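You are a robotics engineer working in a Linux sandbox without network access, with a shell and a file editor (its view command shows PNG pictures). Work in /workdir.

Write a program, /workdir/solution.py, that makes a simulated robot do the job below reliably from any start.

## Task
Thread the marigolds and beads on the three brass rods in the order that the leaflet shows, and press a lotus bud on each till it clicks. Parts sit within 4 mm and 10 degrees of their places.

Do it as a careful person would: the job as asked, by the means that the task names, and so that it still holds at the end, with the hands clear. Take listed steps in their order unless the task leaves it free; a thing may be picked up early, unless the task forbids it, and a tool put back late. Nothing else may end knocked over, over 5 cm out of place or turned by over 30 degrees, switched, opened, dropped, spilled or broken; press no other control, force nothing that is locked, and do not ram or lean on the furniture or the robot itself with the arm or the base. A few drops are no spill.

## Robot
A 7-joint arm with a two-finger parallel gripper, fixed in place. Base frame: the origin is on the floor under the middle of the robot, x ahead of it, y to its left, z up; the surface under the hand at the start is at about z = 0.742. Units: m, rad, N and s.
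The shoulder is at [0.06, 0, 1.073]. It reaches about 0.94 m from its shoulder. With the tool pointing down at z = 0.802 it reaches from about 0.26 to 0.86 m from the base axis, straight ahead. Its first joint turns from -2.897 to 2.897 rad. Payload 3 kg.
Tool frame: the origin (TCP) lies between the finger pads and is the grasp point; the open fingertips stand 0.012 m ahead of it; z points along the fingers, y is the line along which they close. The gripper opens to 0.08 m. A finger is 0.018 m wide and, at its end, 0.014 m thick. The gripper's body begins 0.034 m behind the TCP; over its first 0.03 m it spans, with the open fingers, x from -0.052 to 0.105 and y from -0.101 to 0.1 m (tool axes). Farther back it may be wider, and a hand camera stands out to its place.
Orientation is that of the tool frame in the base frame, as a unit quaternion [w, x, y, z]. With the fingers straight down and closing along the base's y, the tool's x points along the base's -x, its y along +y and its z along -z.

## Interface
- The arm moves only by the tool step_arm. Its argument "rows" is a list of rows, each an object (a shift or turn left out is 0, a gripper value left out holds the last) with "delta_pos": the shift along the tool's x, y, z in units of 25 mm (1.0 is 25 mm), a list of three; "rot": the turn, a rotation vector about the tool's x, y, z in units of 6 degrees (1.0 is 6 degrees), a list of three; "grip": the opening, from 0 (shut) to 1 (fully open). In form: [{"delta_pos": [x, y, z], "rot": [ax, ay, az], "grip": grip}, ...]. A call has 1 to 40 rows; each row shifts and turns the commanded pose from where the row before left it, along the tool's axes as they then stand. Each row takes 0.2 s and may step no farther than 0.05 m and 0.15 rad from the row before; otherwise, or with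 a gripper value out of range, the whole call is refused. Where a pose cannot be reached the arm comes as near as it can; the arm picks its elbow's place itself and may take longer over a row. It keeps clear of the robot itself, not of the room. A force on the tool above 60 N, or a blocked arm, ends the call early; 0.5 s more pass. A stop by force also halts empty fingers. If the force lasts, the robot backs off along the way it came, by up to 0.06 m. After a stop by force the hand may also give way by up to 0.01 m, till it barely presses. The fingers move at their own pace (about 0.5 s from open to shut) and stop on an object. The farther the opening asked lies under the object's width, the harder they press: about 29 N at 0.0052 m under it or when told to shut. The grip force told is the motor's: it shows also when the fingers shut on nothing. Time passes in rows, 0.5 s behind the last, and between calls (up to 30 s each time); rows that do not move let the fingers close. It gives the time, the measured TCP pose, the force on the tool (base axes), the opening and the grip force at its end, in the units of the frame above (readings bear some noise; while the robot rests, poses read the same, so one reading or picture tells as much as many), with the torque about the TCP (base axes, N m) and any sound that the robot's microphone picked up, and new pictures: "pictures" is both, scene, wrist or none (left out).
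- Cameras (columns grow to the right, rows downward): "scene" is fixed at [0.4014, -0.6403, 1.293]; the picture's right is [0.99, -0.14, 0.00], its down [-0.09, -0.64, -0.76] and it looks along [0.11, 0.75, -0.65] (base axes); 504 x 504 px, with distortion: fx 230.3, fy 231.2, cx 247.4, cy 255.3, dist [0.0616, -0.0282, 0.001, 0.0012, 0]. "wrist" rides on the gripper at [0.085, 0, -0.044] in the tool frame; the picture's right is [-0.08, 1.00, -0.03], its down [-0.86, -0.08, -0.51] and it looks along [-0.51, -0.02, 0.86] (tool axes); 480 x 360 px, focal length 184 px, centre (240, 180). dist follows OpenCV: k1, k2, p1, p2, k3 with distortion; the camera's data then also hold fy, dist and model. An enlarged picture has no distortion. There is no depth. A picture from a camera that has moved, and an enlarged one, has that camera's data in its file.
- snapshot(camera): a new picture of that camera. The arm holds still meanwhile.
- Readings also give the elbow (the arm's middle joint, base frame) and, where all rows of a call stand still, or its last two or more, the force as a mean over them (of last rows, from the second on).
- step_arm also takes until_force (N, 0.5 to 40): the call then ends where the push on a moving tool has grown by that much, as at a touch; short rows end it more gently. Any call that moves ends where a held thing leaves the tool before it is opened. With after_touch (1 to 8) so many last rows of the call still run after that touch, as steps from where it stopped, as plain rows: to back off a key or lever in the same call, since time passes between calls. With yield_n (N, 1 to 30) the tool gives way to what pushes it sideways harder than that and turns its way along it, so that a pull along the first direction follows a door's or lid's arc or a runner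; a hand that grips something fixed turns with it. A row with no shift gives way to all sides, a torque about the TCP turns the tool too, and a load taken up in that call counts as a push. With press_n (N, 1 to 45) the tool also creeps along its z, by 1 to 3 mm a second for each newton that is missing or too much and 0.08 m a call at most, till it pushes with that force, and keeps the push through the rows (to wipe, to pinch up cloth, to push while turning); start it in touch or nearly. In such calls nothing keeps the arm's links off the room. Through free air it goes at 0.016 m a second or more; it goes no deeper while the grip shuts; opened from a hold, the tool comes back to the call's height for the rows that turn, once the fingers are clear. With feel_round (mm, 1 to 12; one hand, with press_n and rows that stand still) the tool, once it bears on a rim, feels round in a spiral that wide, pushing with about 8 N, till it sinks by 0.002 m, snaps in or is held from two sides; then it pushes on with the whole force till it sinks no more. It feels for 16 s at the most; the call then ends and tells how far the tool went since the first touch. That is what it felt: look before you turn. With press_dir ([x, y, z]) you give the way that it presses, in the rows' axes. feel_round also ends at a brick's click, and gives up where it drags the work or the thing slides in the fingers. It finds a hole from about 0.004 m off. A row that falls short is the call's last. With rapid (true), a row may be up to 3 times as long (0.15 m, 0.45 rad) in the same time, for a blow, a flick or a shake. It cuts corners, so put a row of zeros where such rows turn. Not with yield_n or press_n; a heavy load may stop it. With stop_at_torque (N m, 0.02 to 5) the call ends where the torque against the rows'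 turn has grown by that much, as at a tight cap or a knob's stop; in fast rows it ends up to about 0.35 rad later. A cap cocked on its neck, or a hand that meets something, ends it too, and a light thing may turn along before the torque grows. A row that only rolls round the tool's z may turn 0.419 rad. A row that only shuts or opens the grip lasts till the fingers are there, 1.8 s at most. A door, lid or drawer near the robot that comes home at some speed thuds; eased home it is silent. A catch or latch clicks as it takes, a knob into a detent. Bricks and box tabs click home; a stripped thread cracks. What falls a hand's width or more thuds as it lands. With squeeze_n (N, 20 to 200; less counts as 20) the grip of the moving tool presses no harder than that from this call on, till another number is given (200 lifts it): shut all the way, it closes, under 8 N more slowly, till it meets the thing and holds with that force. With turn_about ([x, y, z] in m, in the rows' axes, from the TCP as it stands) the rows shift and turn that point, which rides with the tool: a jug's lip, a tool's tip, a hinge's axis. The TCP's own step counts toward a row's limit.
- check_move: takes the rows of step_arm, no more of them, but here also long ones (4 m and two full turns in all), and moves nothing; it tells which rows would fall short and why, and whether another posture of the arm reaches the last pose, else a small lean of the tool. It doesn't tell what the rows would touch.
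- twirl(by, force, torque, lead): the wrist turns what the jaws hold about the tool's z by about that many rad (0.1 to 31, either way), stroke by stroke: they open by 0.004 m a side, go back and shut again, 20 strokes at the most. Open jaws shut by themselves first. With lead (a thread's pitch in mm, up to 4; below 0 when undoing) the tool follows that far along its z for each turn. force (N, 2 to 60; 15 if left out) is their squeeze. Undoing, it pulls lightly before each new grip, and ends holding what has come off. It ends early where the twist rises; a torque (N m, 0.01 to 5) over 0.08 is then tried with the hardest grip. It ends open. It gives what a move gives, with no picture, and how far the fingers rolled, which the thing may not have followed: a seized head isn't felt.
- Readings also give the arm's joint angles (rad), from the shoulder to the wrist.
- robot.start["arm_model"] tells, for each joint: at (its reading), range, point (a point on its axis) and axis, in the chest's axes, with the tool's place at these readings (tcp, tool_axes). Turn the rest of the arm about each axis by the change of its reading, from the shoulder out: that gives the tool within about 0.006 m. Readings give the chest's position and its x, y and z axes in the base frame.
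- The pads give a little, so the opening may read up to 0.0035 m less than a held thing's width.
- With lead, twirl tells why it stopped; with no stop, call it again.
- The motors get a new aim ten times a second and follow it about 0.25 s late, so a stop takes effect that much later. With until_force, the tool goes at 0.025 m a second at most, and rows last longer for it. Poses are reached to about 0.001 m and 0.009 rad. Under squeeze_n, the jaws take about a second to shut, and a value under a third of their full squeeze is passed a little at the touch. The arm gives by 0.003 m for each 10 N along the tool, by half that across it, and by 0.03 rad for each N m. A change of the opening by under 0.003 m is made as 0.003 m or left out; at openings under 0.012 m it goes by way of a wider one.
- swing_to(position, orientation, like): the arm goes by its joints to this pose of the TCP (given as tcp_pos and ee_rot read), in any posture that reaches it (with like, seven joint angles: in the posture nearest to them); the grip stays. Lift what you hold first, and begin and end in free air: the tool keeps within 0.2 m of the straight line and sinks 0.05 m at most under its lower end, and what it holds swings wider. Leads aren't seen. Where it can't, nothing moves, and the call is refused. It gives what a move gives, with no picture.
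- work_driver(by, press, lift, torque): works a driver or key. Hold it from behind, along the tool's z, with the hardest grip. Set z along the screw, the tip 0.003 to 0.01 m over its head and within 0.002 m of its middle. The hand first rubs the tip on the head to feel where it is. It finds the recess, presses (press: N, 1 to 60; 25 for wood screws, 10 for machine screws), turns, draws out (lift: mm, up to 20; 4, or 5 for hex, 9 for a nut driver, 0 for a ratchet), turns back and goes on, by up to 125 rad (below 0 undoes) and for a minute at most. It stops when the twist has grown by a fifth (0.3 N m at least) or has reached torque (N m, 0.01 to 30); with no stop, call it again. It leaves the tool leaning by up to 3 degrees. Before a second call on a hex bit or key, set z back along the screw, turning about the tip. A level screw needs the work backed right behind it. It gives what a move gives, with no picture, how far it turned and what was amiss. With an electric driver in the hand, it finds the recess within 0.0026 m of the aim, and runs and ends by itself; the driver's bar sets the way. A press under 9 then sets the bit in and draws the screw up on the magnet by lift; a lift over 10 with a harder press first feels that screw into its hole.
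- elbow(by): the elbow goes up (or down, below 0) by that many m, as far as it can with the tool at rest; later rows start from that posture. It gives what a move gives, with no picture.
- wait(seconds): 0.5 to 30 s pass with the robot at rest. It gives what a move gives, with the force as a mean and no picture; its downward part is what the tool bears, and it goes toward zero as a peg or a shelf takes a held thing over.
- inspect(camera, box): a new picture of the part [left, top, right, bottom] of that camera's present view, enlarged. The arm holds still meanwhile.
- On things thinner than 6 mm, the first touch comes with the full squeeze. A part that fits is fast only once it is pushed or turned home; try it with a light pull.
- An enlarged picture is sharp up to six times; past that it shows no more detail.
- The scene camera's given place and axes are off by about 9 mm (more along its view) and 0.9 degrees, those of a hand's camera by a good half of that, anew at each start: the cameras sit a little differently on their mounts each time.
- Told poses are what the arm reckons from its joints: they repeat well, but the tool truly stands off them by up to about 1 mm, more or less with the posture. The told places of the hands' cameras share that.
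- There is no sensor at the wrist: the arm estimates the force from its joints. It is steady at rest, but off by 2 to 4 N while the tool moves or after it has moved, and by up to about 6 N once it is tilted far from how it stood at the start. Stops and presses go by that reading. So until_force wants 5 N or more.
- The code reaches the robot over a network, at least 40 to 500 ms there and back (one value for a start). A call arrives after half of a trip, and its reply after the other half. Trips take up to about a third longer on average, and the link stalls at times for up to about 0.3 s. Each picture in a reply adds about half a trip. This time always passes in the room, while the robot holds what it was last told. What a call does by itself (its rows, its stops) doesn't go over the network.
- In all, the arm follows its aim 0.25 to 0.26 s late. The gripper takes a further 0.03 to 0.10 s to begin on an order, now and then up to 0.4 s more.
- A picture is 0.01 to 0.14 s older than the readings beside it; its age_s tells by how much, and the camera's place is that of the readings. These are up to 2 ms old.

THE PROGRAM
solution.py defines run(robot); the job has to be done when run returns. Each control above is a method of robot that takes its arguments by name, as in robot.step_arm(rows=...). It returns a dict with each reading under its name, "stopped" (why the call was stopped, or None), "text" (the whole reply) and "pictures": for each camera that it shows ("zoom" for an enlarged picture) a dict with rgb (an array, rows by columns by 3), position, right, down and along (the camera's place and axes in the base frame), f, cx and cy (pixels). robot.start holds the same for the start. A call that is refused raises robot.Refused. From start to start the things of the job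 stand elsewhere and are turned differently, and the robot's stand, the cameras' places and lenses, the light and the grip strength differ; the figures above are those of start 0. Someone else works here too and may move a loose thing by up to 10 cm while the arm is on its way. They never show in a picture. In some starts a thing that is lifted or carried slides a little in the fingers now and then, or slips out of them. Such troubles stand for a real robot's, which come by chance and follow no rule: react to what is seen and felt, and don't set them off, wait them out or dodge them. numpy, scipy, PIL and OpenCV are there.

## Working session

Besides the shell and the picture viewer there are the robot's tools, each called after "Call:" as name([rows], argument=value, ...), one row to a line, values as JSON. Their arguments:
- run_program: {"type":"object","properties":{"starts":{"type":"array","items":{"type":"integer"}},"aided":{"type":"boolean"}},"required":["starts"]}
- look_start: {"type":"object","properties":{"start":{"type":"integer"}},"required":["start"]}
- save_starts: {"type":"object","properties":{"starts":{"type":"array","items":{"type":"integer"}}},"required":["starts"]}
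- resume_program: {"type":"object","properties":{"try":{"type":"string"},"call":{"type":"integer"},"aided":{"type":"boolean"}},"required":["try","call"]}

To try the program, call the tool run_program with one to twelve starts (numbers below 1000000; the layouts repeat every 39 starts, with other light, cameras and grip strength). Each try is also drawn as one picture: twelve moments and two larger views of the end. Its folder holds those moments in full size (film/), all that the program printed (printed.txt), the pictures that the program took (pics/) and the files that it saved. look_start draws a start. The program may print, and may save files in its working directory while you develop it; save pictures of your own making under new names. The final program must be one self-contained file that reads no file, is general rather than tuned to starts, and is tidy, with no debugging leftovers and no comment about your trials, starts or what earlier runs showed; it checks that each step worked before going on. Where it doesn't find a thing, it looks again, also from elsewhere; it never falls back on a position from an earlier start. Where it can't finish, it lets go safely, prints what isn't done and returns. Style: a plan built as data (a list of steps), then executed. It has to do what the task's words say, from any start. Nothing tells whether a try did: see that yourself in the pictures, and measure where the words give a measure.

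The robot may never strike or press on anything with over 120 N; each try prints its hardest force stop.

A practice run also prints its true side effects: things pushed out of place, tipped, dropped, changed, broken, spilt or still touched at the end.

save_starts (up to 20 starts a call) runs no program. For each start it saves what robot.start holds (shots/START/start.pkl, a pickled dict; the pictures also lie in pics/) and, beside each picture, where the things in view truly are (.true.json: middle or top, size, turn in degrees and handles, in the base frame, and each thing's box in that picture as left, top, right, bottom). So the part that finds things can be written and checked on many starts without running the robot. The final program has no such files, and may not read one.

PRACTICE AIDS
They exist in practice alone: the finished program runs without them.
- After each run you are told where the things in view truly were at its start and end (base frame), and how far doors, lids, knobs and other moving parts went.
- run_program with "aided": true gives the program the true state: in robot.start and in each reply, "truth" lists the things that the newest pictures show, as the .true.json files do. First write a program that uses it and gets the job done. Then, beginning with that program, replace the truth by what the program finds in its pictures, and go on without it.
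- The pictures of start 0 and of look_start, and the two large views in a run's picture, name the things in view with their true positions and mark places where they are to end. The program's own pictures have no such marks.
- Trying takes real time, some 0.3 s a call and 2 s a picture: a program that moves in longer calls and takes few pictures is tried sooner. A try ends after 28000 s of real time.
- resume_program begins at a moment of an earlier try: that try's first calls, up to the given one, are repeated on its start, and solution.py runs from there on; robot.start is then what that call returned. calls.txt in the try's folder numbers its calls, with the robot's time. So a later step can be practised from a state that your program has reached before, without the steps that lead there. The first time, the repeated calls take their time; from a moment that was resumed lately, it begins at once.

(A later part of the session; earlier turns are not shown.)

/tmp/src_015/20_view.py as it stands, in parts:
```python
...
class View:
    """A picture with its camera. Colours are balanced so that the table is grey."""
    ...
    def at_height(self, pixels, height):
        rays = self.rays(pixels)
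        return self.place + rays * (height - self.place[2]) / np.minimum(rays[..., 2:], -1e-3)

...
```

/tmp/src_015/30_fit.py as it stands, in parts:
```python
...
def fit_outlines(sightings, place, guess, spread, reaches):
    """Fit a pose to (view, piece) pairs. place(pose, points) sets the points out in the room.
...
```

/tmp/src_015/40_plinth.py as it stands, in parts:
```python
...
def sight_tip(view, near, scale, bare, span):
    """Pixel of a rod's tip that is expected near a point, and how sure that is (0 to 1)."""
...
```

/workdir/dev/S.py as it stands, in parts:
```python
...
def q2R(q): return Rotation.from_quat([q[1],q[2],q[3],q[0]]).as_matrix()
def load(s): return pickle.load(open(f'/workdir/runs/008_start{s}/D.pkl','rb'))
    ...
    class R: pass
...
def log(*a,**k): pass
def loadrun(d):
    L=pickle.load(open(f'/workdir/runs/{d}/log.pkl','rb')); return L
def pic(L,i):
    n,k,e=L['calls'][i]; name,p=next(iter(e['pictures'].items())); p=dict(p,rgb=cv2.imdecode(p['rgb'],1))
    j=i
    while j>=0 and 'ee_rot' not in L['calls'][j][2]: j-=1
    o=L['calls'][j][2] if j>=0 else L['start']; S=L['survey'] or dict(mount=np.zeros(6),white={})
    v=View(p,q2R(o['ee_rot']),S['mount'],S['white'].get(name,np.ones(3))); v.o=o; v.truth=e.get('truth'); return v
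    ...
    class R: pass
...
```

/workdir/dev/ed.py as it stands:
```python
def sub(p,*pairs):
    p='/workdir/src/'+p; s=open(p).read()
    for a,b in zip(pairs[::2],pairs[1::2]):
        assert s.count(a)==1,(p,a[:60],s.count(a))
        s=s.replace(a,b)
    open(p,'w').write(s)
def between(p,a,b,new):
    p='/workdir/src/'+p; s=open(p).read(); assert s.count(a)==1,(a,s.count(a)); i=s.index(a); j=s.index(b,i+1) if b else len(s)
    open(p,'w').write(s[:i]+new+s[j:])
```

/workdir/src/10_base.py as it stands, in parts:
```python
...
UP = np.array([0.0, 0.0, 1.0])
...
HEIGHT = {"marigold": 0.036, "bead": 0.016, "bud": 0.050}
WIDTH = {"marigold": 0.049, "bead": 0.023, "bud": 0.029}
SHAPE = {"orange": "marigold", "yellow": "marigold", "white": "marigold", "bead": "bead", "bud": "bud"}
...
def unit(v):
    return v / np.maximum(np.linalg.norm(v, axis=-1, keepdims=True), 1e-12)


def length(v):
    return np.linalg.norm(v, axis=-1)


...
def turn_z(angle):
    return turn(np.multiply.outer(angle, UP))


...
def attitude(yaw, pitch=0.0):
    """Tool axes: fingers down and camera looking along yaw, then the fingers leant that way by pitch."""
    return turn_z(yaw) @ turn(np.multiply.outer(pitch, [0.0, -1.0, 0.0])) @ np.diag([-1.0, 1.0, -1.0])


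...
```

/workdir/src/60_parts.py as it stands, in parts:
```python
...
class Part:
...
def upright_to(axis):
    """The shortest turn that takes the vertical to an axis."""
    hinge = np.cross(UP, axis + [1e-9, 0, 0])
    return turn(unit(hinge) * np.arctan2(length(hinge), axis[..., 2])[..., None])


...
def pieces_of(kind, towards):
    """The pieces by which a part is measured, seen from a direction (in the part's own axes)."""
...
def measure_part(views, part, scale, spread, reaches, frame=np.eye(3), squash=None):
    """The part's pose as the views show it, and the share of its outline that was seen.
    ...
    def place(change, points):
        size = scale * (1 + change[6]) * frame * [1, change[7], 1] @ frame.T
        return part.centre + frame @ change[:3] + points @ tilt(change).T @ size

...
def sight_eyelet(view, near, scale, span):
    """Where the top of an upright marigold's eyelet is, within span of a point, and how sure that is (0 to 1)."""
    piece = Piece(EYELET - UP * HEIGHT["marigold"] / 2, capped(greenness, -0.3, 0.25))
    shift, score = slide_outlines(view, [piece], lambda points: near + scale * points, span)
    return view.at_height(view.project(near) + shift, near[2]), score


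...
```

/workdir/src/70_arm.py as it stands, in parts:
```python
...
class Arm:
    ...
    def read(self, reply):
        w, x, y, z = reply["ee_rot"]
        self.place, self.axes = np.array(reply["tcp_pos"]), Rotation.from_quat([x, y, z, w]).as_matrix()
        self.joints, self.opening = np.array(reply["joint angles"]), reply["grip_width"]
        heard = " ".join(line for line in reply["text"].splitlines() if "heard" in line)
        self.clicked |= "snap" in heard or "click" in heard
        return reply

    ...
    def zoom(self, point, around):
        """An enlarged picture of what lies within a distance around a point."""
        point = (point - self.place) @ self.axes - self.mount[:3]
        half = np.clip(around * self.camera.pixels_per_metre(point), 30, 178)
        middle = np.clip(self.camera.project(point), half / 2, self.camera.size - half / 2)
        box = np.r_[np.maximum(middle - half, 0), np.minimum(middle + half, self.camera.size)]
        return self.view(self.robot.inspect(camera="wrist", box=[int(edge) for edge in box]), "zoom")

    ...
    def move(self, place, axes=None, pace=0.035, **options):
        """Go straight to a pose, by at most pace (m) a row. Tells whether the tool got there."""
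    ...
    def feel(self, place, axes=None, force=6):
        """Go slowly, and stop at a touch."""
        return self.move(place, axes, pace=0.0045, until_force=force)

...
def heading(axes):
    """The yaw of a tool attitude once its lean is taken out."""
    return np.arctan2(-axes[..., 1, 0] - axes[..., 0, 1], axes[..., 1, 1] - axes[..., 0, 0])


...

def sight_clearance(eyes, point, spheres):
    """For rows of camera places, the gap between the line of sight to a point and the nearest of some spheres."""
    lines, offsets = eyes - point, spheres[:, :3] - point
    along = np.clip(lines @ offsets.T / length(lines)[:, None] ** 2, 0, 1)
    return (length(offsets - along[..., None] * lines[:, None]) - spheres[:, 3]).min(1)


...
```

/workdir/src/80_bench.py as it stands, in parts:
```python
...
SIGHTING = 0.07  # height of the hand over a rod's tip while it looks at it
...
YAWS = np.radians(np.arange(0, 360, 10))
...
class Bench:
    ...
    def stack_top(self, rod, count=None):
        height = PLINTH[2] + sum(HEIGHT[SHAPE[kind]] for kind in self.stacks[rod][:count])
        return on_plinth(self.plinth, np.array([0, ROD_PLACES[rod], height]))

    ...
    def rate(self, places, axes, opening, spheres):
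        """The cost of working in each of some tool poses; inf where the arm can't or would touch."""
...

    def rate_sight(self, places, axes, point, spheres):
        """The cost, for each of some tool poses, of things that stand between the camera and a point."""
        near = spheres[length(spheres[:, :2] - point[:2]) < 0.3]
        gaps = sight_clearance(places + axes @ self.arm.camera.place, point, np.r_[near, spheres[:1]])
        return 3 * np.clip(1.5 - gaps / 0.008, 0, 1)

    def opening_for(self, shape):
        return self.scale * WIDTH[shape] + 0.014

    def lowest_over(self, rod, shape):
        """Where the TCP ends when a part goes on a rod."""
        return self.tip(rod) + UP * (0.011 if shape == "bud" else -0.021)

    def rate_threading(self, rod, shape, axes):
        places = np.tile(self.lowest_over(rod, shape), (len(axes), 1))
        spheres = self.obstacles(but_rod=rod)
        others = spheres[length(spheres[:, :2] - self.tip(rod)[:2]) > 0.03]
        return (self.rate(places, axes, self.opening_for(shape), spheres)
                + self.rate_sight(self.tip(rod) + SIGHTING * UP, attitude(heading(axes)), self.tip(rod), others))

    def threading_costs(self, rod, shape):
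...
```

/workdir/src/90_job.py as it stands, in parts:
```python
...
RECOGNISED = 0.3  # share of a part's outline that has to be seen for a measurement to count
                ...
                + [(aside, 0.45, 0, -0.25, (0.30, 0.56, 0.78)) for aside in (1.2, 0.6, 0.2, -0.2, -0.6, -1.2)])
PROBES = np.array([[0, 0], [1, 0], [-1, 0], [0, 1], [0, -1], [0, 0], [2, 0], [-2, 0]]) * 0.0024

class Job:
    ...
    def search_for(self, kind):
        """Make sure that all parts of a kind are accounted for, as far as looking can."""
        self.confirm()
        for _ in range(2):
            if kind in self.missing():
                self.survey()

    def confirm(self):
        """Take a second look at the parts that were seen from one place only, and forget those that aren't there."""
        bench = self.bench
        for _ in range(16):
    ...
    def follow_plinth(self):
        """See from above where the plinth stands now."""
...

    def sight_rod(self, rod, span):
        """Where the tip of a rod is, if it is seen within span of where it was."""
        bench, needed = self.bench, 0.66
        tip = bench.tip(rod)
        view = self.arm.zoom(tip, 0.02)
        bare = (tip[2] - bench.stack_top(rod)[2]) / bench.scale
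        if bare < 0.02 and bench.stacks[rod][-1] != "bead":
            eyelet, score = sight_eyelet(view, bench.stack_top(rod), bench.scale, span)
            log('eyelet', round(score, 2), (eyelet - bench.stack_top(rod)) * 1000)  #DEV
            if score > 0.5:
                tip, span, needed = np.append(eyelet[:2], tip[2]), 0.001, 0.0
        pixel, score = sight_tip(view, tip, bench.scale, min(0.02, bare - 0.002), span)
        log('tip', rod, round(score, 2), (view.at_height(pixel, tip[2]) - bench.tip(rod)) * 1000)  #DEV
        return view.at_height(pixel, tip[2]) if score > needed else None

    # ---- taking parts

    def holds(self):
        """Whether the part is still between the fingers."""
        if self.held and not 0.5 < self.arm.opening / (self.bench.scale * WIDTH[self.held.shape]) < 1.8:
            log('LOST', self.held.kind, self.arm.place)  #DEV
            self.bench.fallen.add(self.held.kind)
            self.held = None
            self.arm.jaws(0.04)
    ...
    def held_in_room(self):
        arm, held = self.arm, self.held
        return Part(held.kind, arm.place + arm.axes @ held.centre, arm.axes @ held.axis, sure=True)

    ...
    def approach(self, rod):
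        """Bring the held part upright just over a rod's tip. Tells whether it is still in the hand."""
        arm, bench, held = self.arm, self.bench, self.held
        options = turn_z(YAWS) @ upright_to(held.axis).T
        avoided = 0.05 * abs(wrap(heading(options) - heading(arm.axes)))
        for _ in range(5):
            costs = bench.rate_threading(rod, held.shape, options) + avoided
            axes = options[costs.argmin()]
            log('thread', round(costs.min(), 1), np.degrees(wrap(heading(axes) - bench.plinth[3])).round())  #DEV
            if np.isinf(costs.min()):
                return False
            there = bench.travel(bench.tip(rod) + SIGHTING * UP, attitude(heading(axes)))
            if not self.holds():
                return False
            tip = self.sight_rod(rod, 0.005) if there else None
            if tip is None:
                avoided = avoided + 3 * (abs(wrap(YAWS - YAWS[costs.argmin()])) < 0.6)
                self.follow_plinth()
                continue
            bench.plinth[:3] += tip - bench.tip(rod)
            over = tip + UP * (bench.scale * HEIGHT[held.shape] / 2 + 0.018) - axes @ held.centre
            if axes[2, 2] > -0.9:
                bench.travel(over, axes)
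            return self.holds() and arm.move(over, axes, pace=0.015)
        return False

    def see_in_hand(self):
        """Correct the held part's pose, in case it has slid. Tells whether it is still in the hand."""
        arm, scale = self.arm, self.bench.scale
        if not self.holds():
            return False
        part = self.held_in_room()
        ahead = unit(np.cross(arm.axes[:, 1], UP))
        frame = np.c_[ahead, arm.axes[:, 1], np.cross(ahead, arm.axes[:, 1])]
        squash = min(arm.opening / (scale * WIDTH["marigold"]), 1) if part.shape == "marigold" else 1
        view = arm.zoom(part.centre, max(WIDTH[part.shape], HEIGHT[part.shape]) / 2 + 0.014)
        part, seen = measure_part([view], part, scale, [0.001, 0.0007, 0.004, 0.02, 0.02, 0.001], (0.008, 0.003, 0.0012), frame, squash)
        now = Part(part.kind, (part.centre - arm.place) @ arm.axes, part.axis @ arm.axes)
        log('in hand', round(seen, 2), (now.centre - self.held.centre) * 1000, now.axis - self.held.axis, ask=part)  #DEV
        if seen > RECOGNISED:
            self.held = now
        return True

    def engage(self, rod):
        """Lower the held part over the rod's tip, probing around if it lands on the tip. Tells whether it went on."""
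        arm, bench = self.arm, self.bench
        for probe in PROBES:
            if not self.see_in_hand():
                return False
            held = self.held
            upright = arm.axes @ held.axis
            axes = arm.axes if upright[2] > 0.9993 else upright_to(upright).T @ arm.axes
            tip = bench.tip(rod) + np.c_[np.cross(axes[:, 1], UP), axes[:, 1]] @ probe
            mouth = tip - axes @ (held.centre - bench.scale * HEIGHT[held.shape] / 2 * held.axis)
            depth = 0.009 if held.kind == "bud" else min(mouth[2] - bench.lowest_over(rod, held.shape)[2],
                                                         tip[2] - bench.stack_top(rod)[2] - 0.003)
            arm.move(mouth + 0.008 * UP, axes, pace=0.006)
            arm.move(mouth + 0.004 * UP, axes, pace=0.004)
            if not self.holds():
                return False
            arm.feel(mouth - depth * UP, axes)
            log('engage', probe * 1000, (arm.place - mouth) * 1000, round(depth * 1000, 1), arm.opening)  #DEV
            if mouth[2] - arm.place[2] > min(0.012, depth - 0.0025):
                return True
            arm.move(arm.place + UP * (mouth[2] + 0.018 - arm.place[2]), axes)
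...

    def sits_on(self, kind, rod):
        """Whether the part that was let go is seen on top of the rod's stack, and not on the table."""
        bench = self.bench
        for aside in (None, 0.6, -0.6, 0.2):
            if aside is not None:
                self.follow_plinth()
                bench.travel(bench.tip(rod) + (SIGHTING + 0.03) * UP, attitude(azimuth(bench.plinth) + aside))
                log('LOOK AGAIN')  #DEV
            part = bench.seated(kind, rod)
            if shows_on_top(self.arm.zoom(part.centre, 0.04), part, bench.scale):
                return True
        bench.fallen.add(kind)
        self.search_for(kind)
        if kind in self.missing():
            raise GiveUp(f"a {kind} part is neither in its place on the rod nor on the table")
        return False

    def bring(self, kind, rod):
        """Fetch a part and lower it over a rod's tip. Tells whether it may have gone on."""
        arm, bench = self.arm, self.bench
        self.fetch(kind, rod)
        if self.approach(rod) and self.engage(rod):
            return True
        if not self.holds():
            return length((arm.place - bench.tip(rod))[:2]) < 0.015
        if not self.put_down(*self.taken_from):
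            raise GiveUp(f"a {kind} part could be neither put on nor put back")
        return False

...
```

View /workdir/view/a.png

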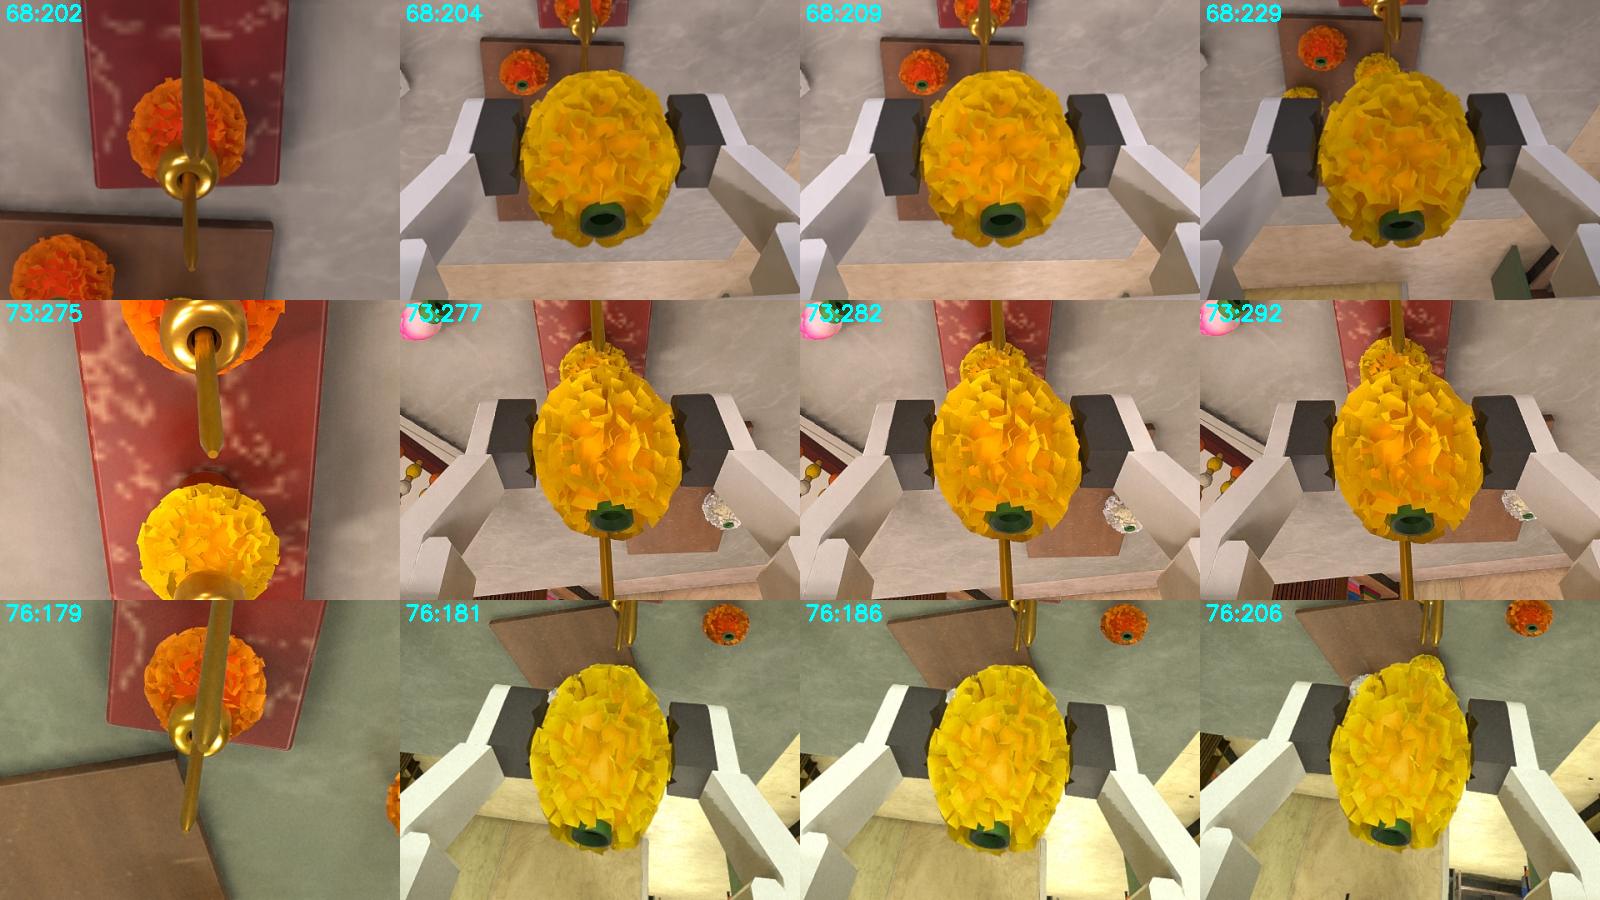

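```bash
cd /workdir/dev && cat > ih.py <<'E'
from S import *
import re
D=[]
for d in sorted(glob.glob('/workdir/runs/01[89]_*')):
    L=loadrun(d.split('/')[-1]); sc=L['survey']['plinth'][4]; held=None
    for l in open(d+'/log.txt'):
        if 'STEP' in l: kind=l.split("'")[3] if 'thread' in l else 'bud'
        m=re.match(r'(\d+) \d+s lifted ([\d.]+) (\[.*?\]) (\[.*?\])',l)
        if m: held=(np.array(eval(m[3]))/1000,unit(np.array(eval(m[4]))))
        m=re.match(r'(\d+) \d+s in hand',l)
        if m and held is not None:
            if SHAPE[kind]=='marigold':
                v=pic(L,int(m[1])-1); D.append((d[-11:]+':'+m[1],kind,sc,held,v.__dict__))
            held=None
pickle.dump(D,open('/tmp/ih.pkl','wb')); print(len(D))
E
python ih.py; cat > ih2.py <<'E'
from S import *
D=pickle.load(open('/tmp/ih.pkl','rb'))
out=[]
for name,kind,sc,(c,a),vd in D:
    v=View.__new__(View); v.__dict__=vd; P=np.array(v.o['tcp_pos']); R=q2R(v.o['ee_rot'])
    part=Part(kind,P+R@c,R@a); ahead=unit(np.cross(R[:,1],UP)); frame=np.c_[ahead,R[:,1],np.cross(ahead,R[:,1])]
    q=min(v.o['grip_width']/(sc*.049),1); axes=upright_to(part.axis)
    pcs=pieces_of(kind,unit(v.place-part.centre)@axes)
    # bloom alone: shift in the picture plane + sizes
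    def pl(ch,p): return part.centre+v.axes[:,:2]@ch[:2]+p@axes.T@(sc*frame*[1+ch[2],q+ch[3],1+ch[2]]@frame.T)
    cb,sb=fit_outlines([(v,pcs[0])],pl,np.zeros(4),np.array([.005,.005,.2,.2]),(.008,.004,.003))
    def pe(ch,p):
        m=p*[0,0,1]; return part.centre+v.axes[:,:2]@ch[:2]+sc*m@axes.T+(p-m)@axes.T@(sc*frame*[1+ch[2],q+ch[3],1]@frame.T)
    ce,se=fit_outlines([(v,pcs[1])],pe,np.zeros(4),np.array([.005,.005,.2,.2]),(.006,.003,.0012))
    out.append([q,np.degrees(np.arcsin(-R[2,0])),*cb[:2]*1000,*cb[2:],sb,*ce[:2]*1000,*ce[2:],se])
o=np.array(out); np.save('/tmp/o.npy',o)
np.set_printoptions(precision=2)
print('q pitch | bloom dx dy bulge dq seen | eye dx dy sx sy seen')
for lo,hi in((.6,.72),(.72,.78),(.78,.85),(.85,1.01)):
    s=o[(o[:,0]>=lo)&(o[:,0]<hi)]; print(len(s),np.median(s,0),'\n   ',1.48*np.median(abs(s-np.median(s,0)),0))
for lo,hi in((-60,-15),(-15,-5),(-5,5),(5,15),(15,60)):
    s=o[(o[:,1]>=lo)&(o[:,1]<hi)]; print(len(s),np.median(s,0),'\n   ',1.48*np.median(abs(s-np.median(s,0)),0))
for d,r in zip(D,o):
    if d[0] in('019_start73:277','019_start76:76','018_start50:303'): print(d[0],r)
E
python ih2.py
```

```text
165
q pitch | bloom dx dy bulge dq seen | eye dx dy sx sy seen
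19 [ 0.71  0.02  0.31 -0.6   0.03  0.02  0.88  0.02 -0.55 -0.13  0.01  0.83] 
    [ 0.01 14.68  0.4   0.56  0.02  0.01  0.06  0.33  0.56  0.12  0.02  0.12]
67 [ 0.75 -0.05  0.11 -0.48  0.02  0.02  0.85  0.08 -0.26 -0.13  0.    0.83] 
    [ 0.02 14.29  0.35  0.67  0.02  0.02  0.06  0.4   0.71  0.09  0.02  0.15]
53 [ 0.81 -0.1   0.   -0.26  0.03  0.01  0.83 -0.   -0.26 -0.15  0.01  0.83] 
    [0.02 0.53 0.32 0.57 0.02 0.01 0.06 0.33 0.74 0.11 0.03 0.15]
26 [ 0.86 -4.86  0.01 -0.31  0.01  0.01  0.85 -0.06 -0.16 -0.12 -0.    0.85] 
    [0.01 7.36 0.32 0.74 0.01 0.02 0.06 0.4  0.47 0.11 0.01 0.14]
10 [  0.76 -25.09   0.08  -0.75  -0.01   0.02   0.81   0.11  -0.56  -0.02   0.     0.96] 
    [0.04 7.57 0.4  0.96 0.02 0.02 0.06 0.17 0.95 0.04 0.01 0.03]
48 [ 0.78 -9.9   0.06 -0.16  0.01  0.01  0.85  0.05 -0.19 -0.08  0.01  0.92] 
    [0.07 0.28 0.34 0.64 0.02 0.01 0.06 0.34 0.57 0.04 0.02 0.06]
74 [ 0.78  0.    0.07 -0.29  0.03  0.01  0.83  0.02 -0.33 -0.19 -0.    0.81] 
    [0.06 0.24 0.36 0.62 0.02 0.02 0.06 0.36 0.75 0.07 0.02 0.09]
25 [ 0.76 10.1   0.09 -0.77  0.03  0.02  0.85  0.   -0.48 -0.17  0.    0.52] 
    [0.03 0.29 0.31 0.52 0.03 0.01 0.06 0.42 0.34 0.12 0.06 0.12]
8 [ 0.79 20.22 -0.02 -0.42  0.06  0.02  0.88  0.    1.77 -0.    0.04  0.23] 
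    [0.03 0.2  0.14 0.11 0.02 0.01 0.03 1.26 1.93 0.   0.06 0.15]
018_start50:303 [  0.79 -10.18   0.17  -3.92   0.04   0.05   0.94  -0.    -3.64  -0.     0.07   0.88]
019_start73:277 [ 0.81 -0.06  0.18 -0.26  0.03  0.03  0.81  0.16 -0.34 -0.15  0.02  0.73]
019_start76:76 [  0.7  -10.34   0.04  -0.65   0.04   0.04   0.94  -0.08  -0.2   -0.13   0.01   0.83]
```

```bash
cd /workdir; python - <<'E'
import glob,re,numpy as np
A=[];F=[]
for f in sorted(glob.glob('runs/01[4589]_*/log.txt')):
    ls=open(f).read().split('\n')
    for i,l in enumerate(ls):
        m=re.search(r's tip (\d) ([\d.-]+) (\[.*?\])',l)
        if m and 'eyelet' not in ls[i-1]:
            fol=any(' follow' in x for x in ls[i+1:i+6]) and ' thread' not in ls[i-1]
            (F if fol else A).append((float(m[2]),round(float(np.linalg.norm(eval(m[3]))),1)))
print(len(A),sorted(a for a in A if a[0]<.78 or a[1]>2.5)); print(len(F),sorted(a for a in F if a[0]<.85))
E
```

```text
500 [(0.58, 0.3), (0.58, 0.5), (0.61, 0.2), (0.62, 0.2), (0.62, 0.7), (0.63, 0.6), (0.63, 0.9), (0.63, 1.2), (0.63, 1.5), (0.64, 1.4), (0.64, 1.5), (0.65, 0.4), (0.65, 0.6), (0.66, 0.2), (0.66, 1.5), (0.67, 0.5), (0.67, 0.7), (0.67, 0.8), (0.67, 1.6), (0.67, 4.5), (0.68, 0.3), (0.68, 0.4), (0.68, 0.4), (0.68, 0.4), (0.68, 0.8), (0.68, 1.0), (0.68, 1.1), (0.68, 2.4), (0.68, 4.7), (0.68, 5.8), (0.69, 0.3), (0.69, 0.7), (0.69, 0.8), (0.69, 0.9), (0.69, 1.2), (0.69, 1.4), (0.69, 1.5), (0.69, 1.6), (0.69, 2.0), (0.69, 2.7), (0.7, 0.1), (0.7, 0.3), (0.7, 0.5), (0.7, 0.7), (0.7, 0.8), (0.7, 0.8), (0.7, 1.1), (0.7, 1.1), (0.7, 1.2), (0.7, 1.3), (0.7, 1.5), (0.7, 1.7), (0.7, 1.7), (0.71, 0.0), (0.71, 0.2), (0.71, 0.3), (0.71, 0.5), (0.71, 0.7), (0.71, 0.8), (0.71, 1.1), (0.71, 1.6), (0.72, 0.2), (0.72, 0.4), (0.72, 0.5), (0.72, 0.6), (0.72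, 1.2), (0.72, 2.5), (0.73, 0.2), (0.73, 0.5), (0.73, 0.6), (0.73, 0.9), (0.73, 1.1), (0.74, 0.0), (0.74, 0.3), (0.74, 0.4), (0.74, 0.5), (0.74, 0.5), (0.74, 0.6), (0.74, 0.6), (0.75, 0.4), (0.75, 0.5), (0.75, 0.5), (0.75, 1.0), (0.75, 1.0), (0.76, 0.2), (0.76, 0.3), (0.76, 0.4), (0.76, 0.5), (0.76, 0.6), (0.76, 1.0), (0.76, 1.2), (0.77, 0.2), (0.77, 0.3), (0.77, 0.4), (0.77, 0.4), (0.77, 0.5), (0.77, 0.8), (0.77, 0.9), (0.77, 0.9), (0.77, 1.5), (0.77, 1.6), (0.87, 2.6), (0.95, 3.6), (0.96, 2.7), (0.97, 2.7)]
48 [(0.74, 0.4), (0.75, 0.8), (0.77, 0.8), (0.83, 1.0), (0.83, 1.5), (0.83, 2.0), (0.84, 1.7)]
```

```bash
cd /workdir/dev && python - <<'E'
from ed import *
between('90_job.py','    def sight_rod','    # ---- taking parts','''    def sight_rod(self, rod, span):
        """Where the tip of a rod is, if it is seen within span of where it was: the farther off, the more clearly."""
        bench, needed = self.bench, 0.6
        near = bench.tip(rod)
        view = self.arm.zoom(near, 0.02)
        bare = (near[2] - bench.stack_top(rod)[2]) / bench.scale
        if bare < 0.02 and bench.stacks[rod][-1] != "bead":
            eyelet, score = sight_eyelet(view, bench.stack_top(rod), bench.scale, span)
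            log('eyelet', round(score, 2), (eyelet - bench.stack_top(rod)) * 1000)  #DEV
            if score > 0.5:
                near, span, needed = np.append(eyelet[:2], near[2]), 0.001, 0.0
        pixel, score = sight_tip(view, near, bench.scale, min(0.02, bare - 0.002), span)
        tip = view.at_height(pixel, near[2])
        log('tip', rod, round(score, 2), (tip - bench.tip(rod)) * 1000)  #DEV
        return tip if score > needed + 40 * length(tip - near) else None

''')
between('90_job.py','    def see_in_hand','    def sits_on','''    def see_in_hand(self):
        """The held part's pose in the tool's frame as the camera shows it now, in case it has slid."""
        arm, scale, part = self.arm, self.bench.scale, self.held_in_room()
        ahead = unit(np.cross(arm.axes[:, 1], UP))
        frame = np.c_[ahead, arm.axes[:, 1], np.cross(ahead, arm.axes[:, 1])]
        squash = min(arm.opening / (scale * WIDTH["marigold"]), 1) if part.shape == "marigold" else 1
        view = arm.zoom(part.centre, max(WIDTH[part.shape], HEIGHT[part.shape]) / 2 + 0.014)
        part, seen = measure_part([view], part, scale, [0.001, 0.0007, 0.004, 0.01, 0.01, 0.001], (0.008, 0.003, 0.0012),
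                                  frame, squash)
        now = Part(part.kind, (part.centre - arm.place) @ arm.axes, part.axis @ arm.axes)
        log('in hand', round(seen, 2), (now.centre - self.held.centre) * 1000, now.axis - self.held.axis, ask=part)  #DEV
        return now if seen > RECOGNISED else self.held

    def engage(self, rod):
        """Lower the held part over the rod's tip, probing around if it lands on the tip. Tells whether it went on."""
        arm, bench = self.arm, self.bench
        for probe in PROBES:
            if not self.holds():
                return False
            held = self.see_in_hand()
            upright = arm.axes @ held.axis
            axes = arm.axes if upright[2] > 0.9993 else upright_to(upright).T @ arm.axes
            tip = bench.tip(rod) + np.c_[np.cross(axes[:, 1], UP), axes[:, 1]] @ probe
            mouth = tip - axes @ (held.centre - bench.scale * HEIGHT[held.shape] / 2 * held.axis)
            depth = 0.009 if held.kind == "bud" else min(mouth[2] - bench.lowest_over(rod, held.shape)[2],
                                                         tip[2] - bench.stack_top(rod)[2] - 0.003)
            arm.move(mouth + 0.008 * UP, axes, pace=0.006)
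            arm.move(mouth + 0.004 * UP, axes, pace=0.004)
            for needed in (-np.inf, 0.003):  # a second push only where the tip has found the funnel
                if self.holds() and mouth[2] - arm.place[2] > needed:
                    arm.feel(mouth - depth * UP, axes)
                    log('engage', probe * 1000, (arm.place - mouth) * 1000, round(depth * 1000, 1), arm.opening, needed)  #DEV
                    if mouth[2] - arm.place[2] > min(0.012, depth - 0.0025):
                        return True
            arm.move(arm.place + UP * (mouth[2] + 0.018 - arm.place[2]), axes)
        return False

''')
sub('90_job.py','''        if self.approach(rod) and self.engage(rod):
            return True
        if not self.holds():
            return length((arm.place - bench.tip(rod))[:2]) < 0.015
''','''        for _ in range(2):
            if self.approach(rod) and self.engage(rod):
                return True
            if not self.holds():
                return length((arm.place - bench.tip(rod))[:2]) < 0.015
            self.follow_plinth()
''',
'''PROBES = np.array([[0, 0], [1, 0], [-1, 0], [0, 1], [0, -1], [0, 0], [2, 0], [-2, 0]]) * 0.0024''',
'''PROBES = np.array([[0, 0], [1, 0], [-1, 0], [0, 1], [0, -1]]) * 0.0024''',
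'''        arm, bench, held = self.arm, self.bench, self.held
        options = turn_z(YAWS)''','''        arm, bench, held = self.arm, self.bench, self.held
        options = turn_z(YAWS)''')
sub('70_arm.py','''def sight_clearance(eyes, point, spheres):
    """For rows of camera places, the gap between the line of sight to a point and the nearest of some spheres."""
    lines, offsets = eyes - point, spheres[:, :3] - point
''','''def line_clearance(point, lines, spheres):
    """For rows of lines that start at a point, the gap to the nearest of some spheres."""
    offsets = spheres[:, :3] - point
''')
sub('80_bench.py','''    def rate_sight(self, places, axes, point, spheres):
        """The cost, for each of some tool poses, of things that stand between the camera and a point."""
        near = spheres[length(spheres[:, :2] - point[:2]) < 0.3]
        gaps = sight_clearance(places + axes @ self.arm.camera.place, point, np.r_[near, spheres[:1]])
        return 3 * np.clip(1.5 - gaps / 0.008, 0, 1)
''','''    def rate_sight(self, places, axes, point, spheres, side=1):
        """The cost, for each of some tool poses, of things that the camera sees before (side -1: behind) a point."""
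        near = spheres[length(spheres[:, :2] - point[:2]) < 0.3]
        gaps = line_clearance(point, side * (places + axes @ self.arm.camera.place - point), np.r_[near, spheres[:1]])
        return 3 * np.clip(1.5 - gaps / 0.008, 0, 1)
''','''        others = spheres[length(spheres[:, :2] - self.tip(rod)[:2]) > 0.03]
        return (self.rate(places, axes, self.opening_for(shape), spheres)
                + self.rate_sight(self.tip(rod) + SIGHTING * UP, attitude(heading(axes)), self.tip(rod), others))
''','''        others = spheres[(length(spheres[:, :2] - self.tip(rod)[:2]) > 0.03) & (spheres[:, 2] > self.table + 0.03)]
        sight = self.tip(rod) + SIGHTING * UP, attitude(heading(axes)), self.tip(rod), others
        return (self.rate(places, axes, self.opening_for(shape), spheres)
                + self.rate_sight(*sight) + 0.3 * self.rate_sight(*sight, side=-1))
''')
E
cd ..; awk '$1>=420' runs/019_start75/log.txt | grep -v ' ! step_arm stop' | cut -c1-140;  awk '$1>=272&&$1<=282' runs/019_start77/log.txt | cut -c1-140; awk '$1>=425' runs/019_start77/log.txt | cut -c1-140;  grep -A4 'measure bud 0.005 0.2' runs/019_start67/log.txt; cd dev; python w.py 019 67:398 75:401 67:284 71:285 71:362 76:131
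```

```text
420 574s engage [0.0, 0.0] [0.3, 0.0, -9.2] 9.0 0.0271
421 576s press 14 True [-0.4, 0.0, -3.0]
424 578s sits [1.0, 0.0, 0.21]
424 578s STEP ('cap', 1)
427 583s measure bud 0.005 0.61 [0.387, -0.1874, 0.7648] [-0.9865, -0.1638, -0.0048]
427 583s grasp 5.3 [39.0, 10.0] 0.377
431 589s measure bud 0.007 0.87 [0.3859, -0.1873, 0.7645] [-0.9873, -0.1584, -0.0082]
434 592s measure bud 0.004 0.69 [0.3871, -0.1872, 0.7634] [-0.987, -0.1591, -0.0207]
435 594s closed in [-0.523, -0.3795, 0.0664]
437 597s lifted 0.0269 [0.2, -0.0, 5.8] [0.9874, -0.0041, -0.158]
437 597s thread 2.0 -56.0
439 601s ! swing_to the held thing left the tool; the commanded pose is now the measured one ['heard: thud']
439 601s LOST bud [0.4376, -0.1561, 1.055]
454 617s confirm bud [0.3746, -0.0983, 0.7688] [True]
454 617s survey {} 1
456 620s measure bud 0.005 0.65 [0.3723, -0.1007, 0.7648] [0.2225, -0.9748, -0.014]
456 620s grasp 4.3 [-59.0, -21.0] 0.328
461 627s measure bud 0.007 0.75 [0.3718, -0.0999, 0.7649] [0.2211, -0.9749, -0.0246]
464 631s measure bud 0.004 0.65 [0.3719, -0.1, 0.7641] [0.2218, -0.975, -0.0131]
465 632s closed in [0.0711, -0.1319, 0.3715]
467 635s lifted 0.0269 [-0.7, -0.0, 3.0] [-0.9389, 0.0004, -0.3441]
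467 635s thread 1.6 145.0
472 644s eyelet 0.77 [-1.0, 1.9, 0.0]
472 644s tip 1 0.72 [-0.4761, 0.744, 0.0]
477 651s in hand 0.59 [-1.0063, 0.2486, -0.0891] [0.0001, 0.0009, -0.0002]
480 655s engage [0.0, 0.0] [0.5, -0.1, -8.8] 9.0 0.0269
481 657s press 14 True [-0.5, -0.2, -3.1]
484 659s sits [1.0, 0.0, 0.74]
272 339s measure yellow 0.004 0.68 [0.4319, 0.7812, 0.7641] [0.0022, 0.0029, 1.0]
273 340s closed in [-0.1144, -0.1763, -0.7436]
275 343s lifted 0.0385 [0.4276, -0.0, -0.0651] [0.6428, 0.0017, -0.766]
275 343s thread 0.9 -86.0
276 345s REFUSED swing_to it found no way there; nothing moved
280 354s tip 2 0.96 [-0.8042, 0.9088, 0.0]
425 539s measure bud 0.007 0.82 [0.609, 0.0608, 0.7612] [0.4918, -0.8707, -0.0007]
428 542s measure bud 0.004 0.73 [0.6089, 0.0613, 0.7608] [0.4983, -0.8669, -0.0084]
429 544s closed in [-0.3699, -0.314, -0.3191]
431 546s lifted 0.0257 [1.0, -0.0, 4.3] [0.9419, -0.0112, -0.3357]
431 546s thread 1.7 43.0
435 552s eyelet 0.77 [-0.8, -1.2, 0.0]
435 552s tip 1 0.59 [-0.2, -1.9, 0.0]
440 558s in hand 0.69 [2.4, -0.4, -0.5] [-0.0001, 0.0011, -0.0004]
443 561s ! step_arm stopped in row 3: the force on the tool changed by as much as was asked; the commanded pose now lies on the ro []
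443 561s engage [0.0, 0.0] [0.7417, -0.442, 0.3591] 9.0 0.0257
445 562s in hand 0.65 [0.8878, -0.0562, -0.3202] [0.0, 0.0004, 0.0001]
448 565s ! step_arm stopped in row 3: the force on the tool changed by as much as was asked; the commanded pose now lies on the ro []
448 565s engage [2.4, 0.0] [0.5, -0.0, -7.4] 9.0 0.0257
449 567s ! step_arm stopped in row 6: the force on the tool changed by as much as was asked; the commanded pose now lies on the ro ['heard: 
449 567s press 14 True [0.6, -0.5, -1.1]
452 570s sits [1.0, 0.0, 0.0]
398 478s measure bud 0.005 0.23 [0.4951, -0.3856, 0.78] [-0.0022, -0.0031, 1.0]
398 478s grasp 2.2 [-80.0, -10.0] 0.582
402 483s measure bud 0.007 0.81 [0.4964, -0.3855, 0.78] [0.0067, 0.0007, 1.0]
405 486s measure bud 0.004 0.77 [0.4964, -0.3856, 0.7799] [-0.0009, 0.0032, 1.0]
406 487s closed in [0.0322, 0.2538, 0.8023]
```

View /workdir/view/a.png

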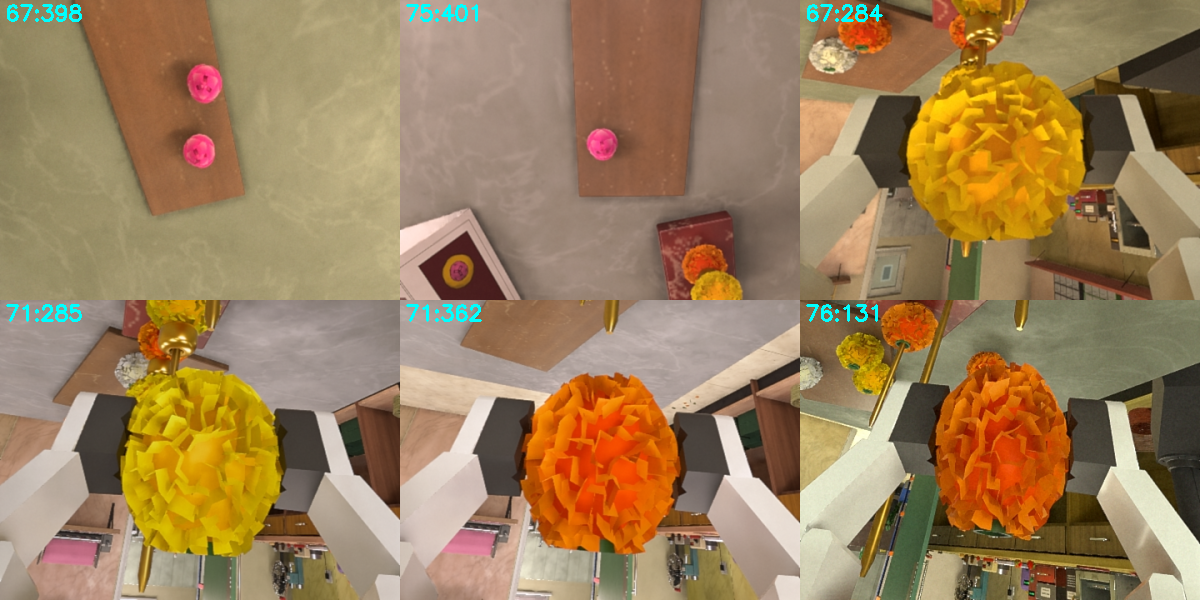

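```bash
cd /workdir/dev && cat > ih3.py <<'E'
from S import *
import re
out={}
for d in sorted(glob.glob('/workdir/runs/01[89]_*')+['/workdir/runs/014_start8','/workdir/runs/014_start6']):
    L=loadrun(d.split('/')[-1]); sc=L['survey']['plinth'][4]; held=None
    for l in open(d+'/log.txt'):
        if 'STEP' in l: kind=l.split("'")[3] if 'thread' in l else 'bud'
        m=re.match(r'(\d+) \d+s lifted ([\d.]+) (\[.*?\]) (\[.*?\])',l)
        if m: held=(np.array(eval(m[3]))/1000,unit(np.array(eval(m[4])))); T=q2R(L['calls'][int(m[1])-1][2]['ee_rot'])
        m=re.match(r'(\d+) \d+s in hand \S+ (\[.*?\])',l)
        if m and held is not None:
            c,a=held; held=None
            if abs(a[2])>.93 and length(np.array(eval(m[2])))<2.2: continue
            v=pic(L,int(m[1])-1); P=np.array(v.o['tcp_pos']); R=q2R(v.o['ee_rot']); part=Part(kind,P+R@c,R@a)
            q=min(v.o['grip_width']/(sc*.049),1) if part.shape=='marigold' else 1; r=[]
            for down in (UP,R@(UP-T[2])):
                ahead=unit(np.cross(R[:,1],down)); frame=np.c_[ahead,R[:,1],np.cross(ahead,R[:,1])]
                p,seen=measure_part([v],part,sc,[.001,.0007,.004,.01,.01,.01],(.008,.003,.0012),frame,q)
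                dm=p.centre-p.axis*.02-part.centre+part.axis*.02
                r+=[dm@unit(np.cross(R[:,1],UP))*1000,dm@R[:,1]*1000,dm[2]*1000,seen]
            out.setdefault((part.shape,int(np.sign(a[0])*(1+(abs(a[0])>.8))) if abs(a[2])<.93 else 0),[]).append(r)
np.set_printoptions(precision=1)
for k in sorted(out): o=np.array(out[k]); print(k,len(o),o.mean(0),o.std(0))
print(np.array(out['bead',0]))
E
python ih3.py
```

```text
('bead', -1) 3 [ 0.2 -0.2 -0.7  0.8  0.4 -0.2 -0.7  0.8] [0.  0.2 1.  0.1 0.4 0.2 1.  0. ]
('bead', 0) 1 [ 1.1  0.2 -3.2  0.7  1.7  0.1 -3.5  0.8] [0. 0. 0. 0. 0. 0. 0. 0.]
('bead', 1) 3 [-0.2 -0.1  0.6  0.7 -0.2 -0.1  0.5  0.7] [0.4 0.2 0.5 0.  0.4 0.2 0.4 0. ]
('bud', -2) 10 [0.4 0.  0.2 0.7 0.5 0.  0.3 0.6] [0.2 0.3 0.4 0.  0.3 0.3 0.3 0.1]
('bud', 2) 15 [ 0.3 -0.1  1.7  0.7  0.2 -0.1  0.5  0.7] [0.3 0.3 1.  0.1 0.4 0.3 0.3 0.1]
('marigold', -1) 2 [-0.1  0.1  0.9  0.3 -0.3  0.1  0.9  0.2] [0.1 0.2 1.7 0.  0.3 0.2 1.7 0. ]
('marigold', 0) 6 [-0.4 -0.1 -1.   0.5 -0.6 -0.1 -1.   0.5] [0.5 0.2 3.2 0.2 0.4 0.2 3.2 0.2]
('marigold', 1) 5 [-0.3 -0.  -0.2  0.8 -0.3 -0.  -0.2  0.8] [0.7 0.2 1.2 0.  0.8 0.2 1.1 0. ]
[[ 1.1  0.2 -3.2  0.7  1.7  0.1 -3.5  0.8]]
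```

```bash
cd /workdir/dev && python - <<'E'
from ed import *
sub('90_job.py','''        ahead = unit(np.cross(arm.axes[:, 1], UP))
        frame = np.c_[ahead, arm.axes[:, 1], np.cross(ahead, arm.axes[:, 1])]
''','''        sliding = arm.axes[:, 2] - arm.axes @ (UP @ self.taken_from[1])  # what was downward while it was carried
        ahead = unit(np.cross(arm.axes[:, 1], sliding))
        frame = np.c_[ahead, arm.axes[:, 1], np.cross(ahead, arm.axes[:, 1])]
''','''        part, seen = measure_part([view], part, scale, [0.001, 0.0007, 0.004, 0.01, 0.01, 0.001], (0.008, 0.003, 0.0012),
                                  frame, squash)
''','''        spread = [0.001, 0.0007, 0.004, 0.01, 0.01, 0.01]
        part, seen = measure_part([view], part, scale, spread, (0.008, 0.003, 0.0012), frame, squash)
''')
E
cd ..; ls view | head -50; ls runs | head -30; ls runs/001*/pics | head -30
```

```text
a.png
b.png
leaf_0.png
leaf_1.png
leaf_2.png
leaf_3.png
leaf_39.png
leaf_4.png
leaf_40.png
leaf_5.png
m_bead.png
m_bud.png
m_marigold.png
m_tip.png
scenes.png
003_start0
004_start0
004_start1
004_start2
004_start3
004_start39
004_start4
004_start40
004_start5
005_start0
006_start0
007_start0
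008_start0
008_start1
008_start11
008_start14
008_start17
008_start19
008_start2
008_start21
008_start26
008_start3
008_start4
008_start6
009_start0
010_start7
010_start8
011_start7
012_start7
013_start7ls: cannot access 'runs/001*/pics': No such file or directory
```

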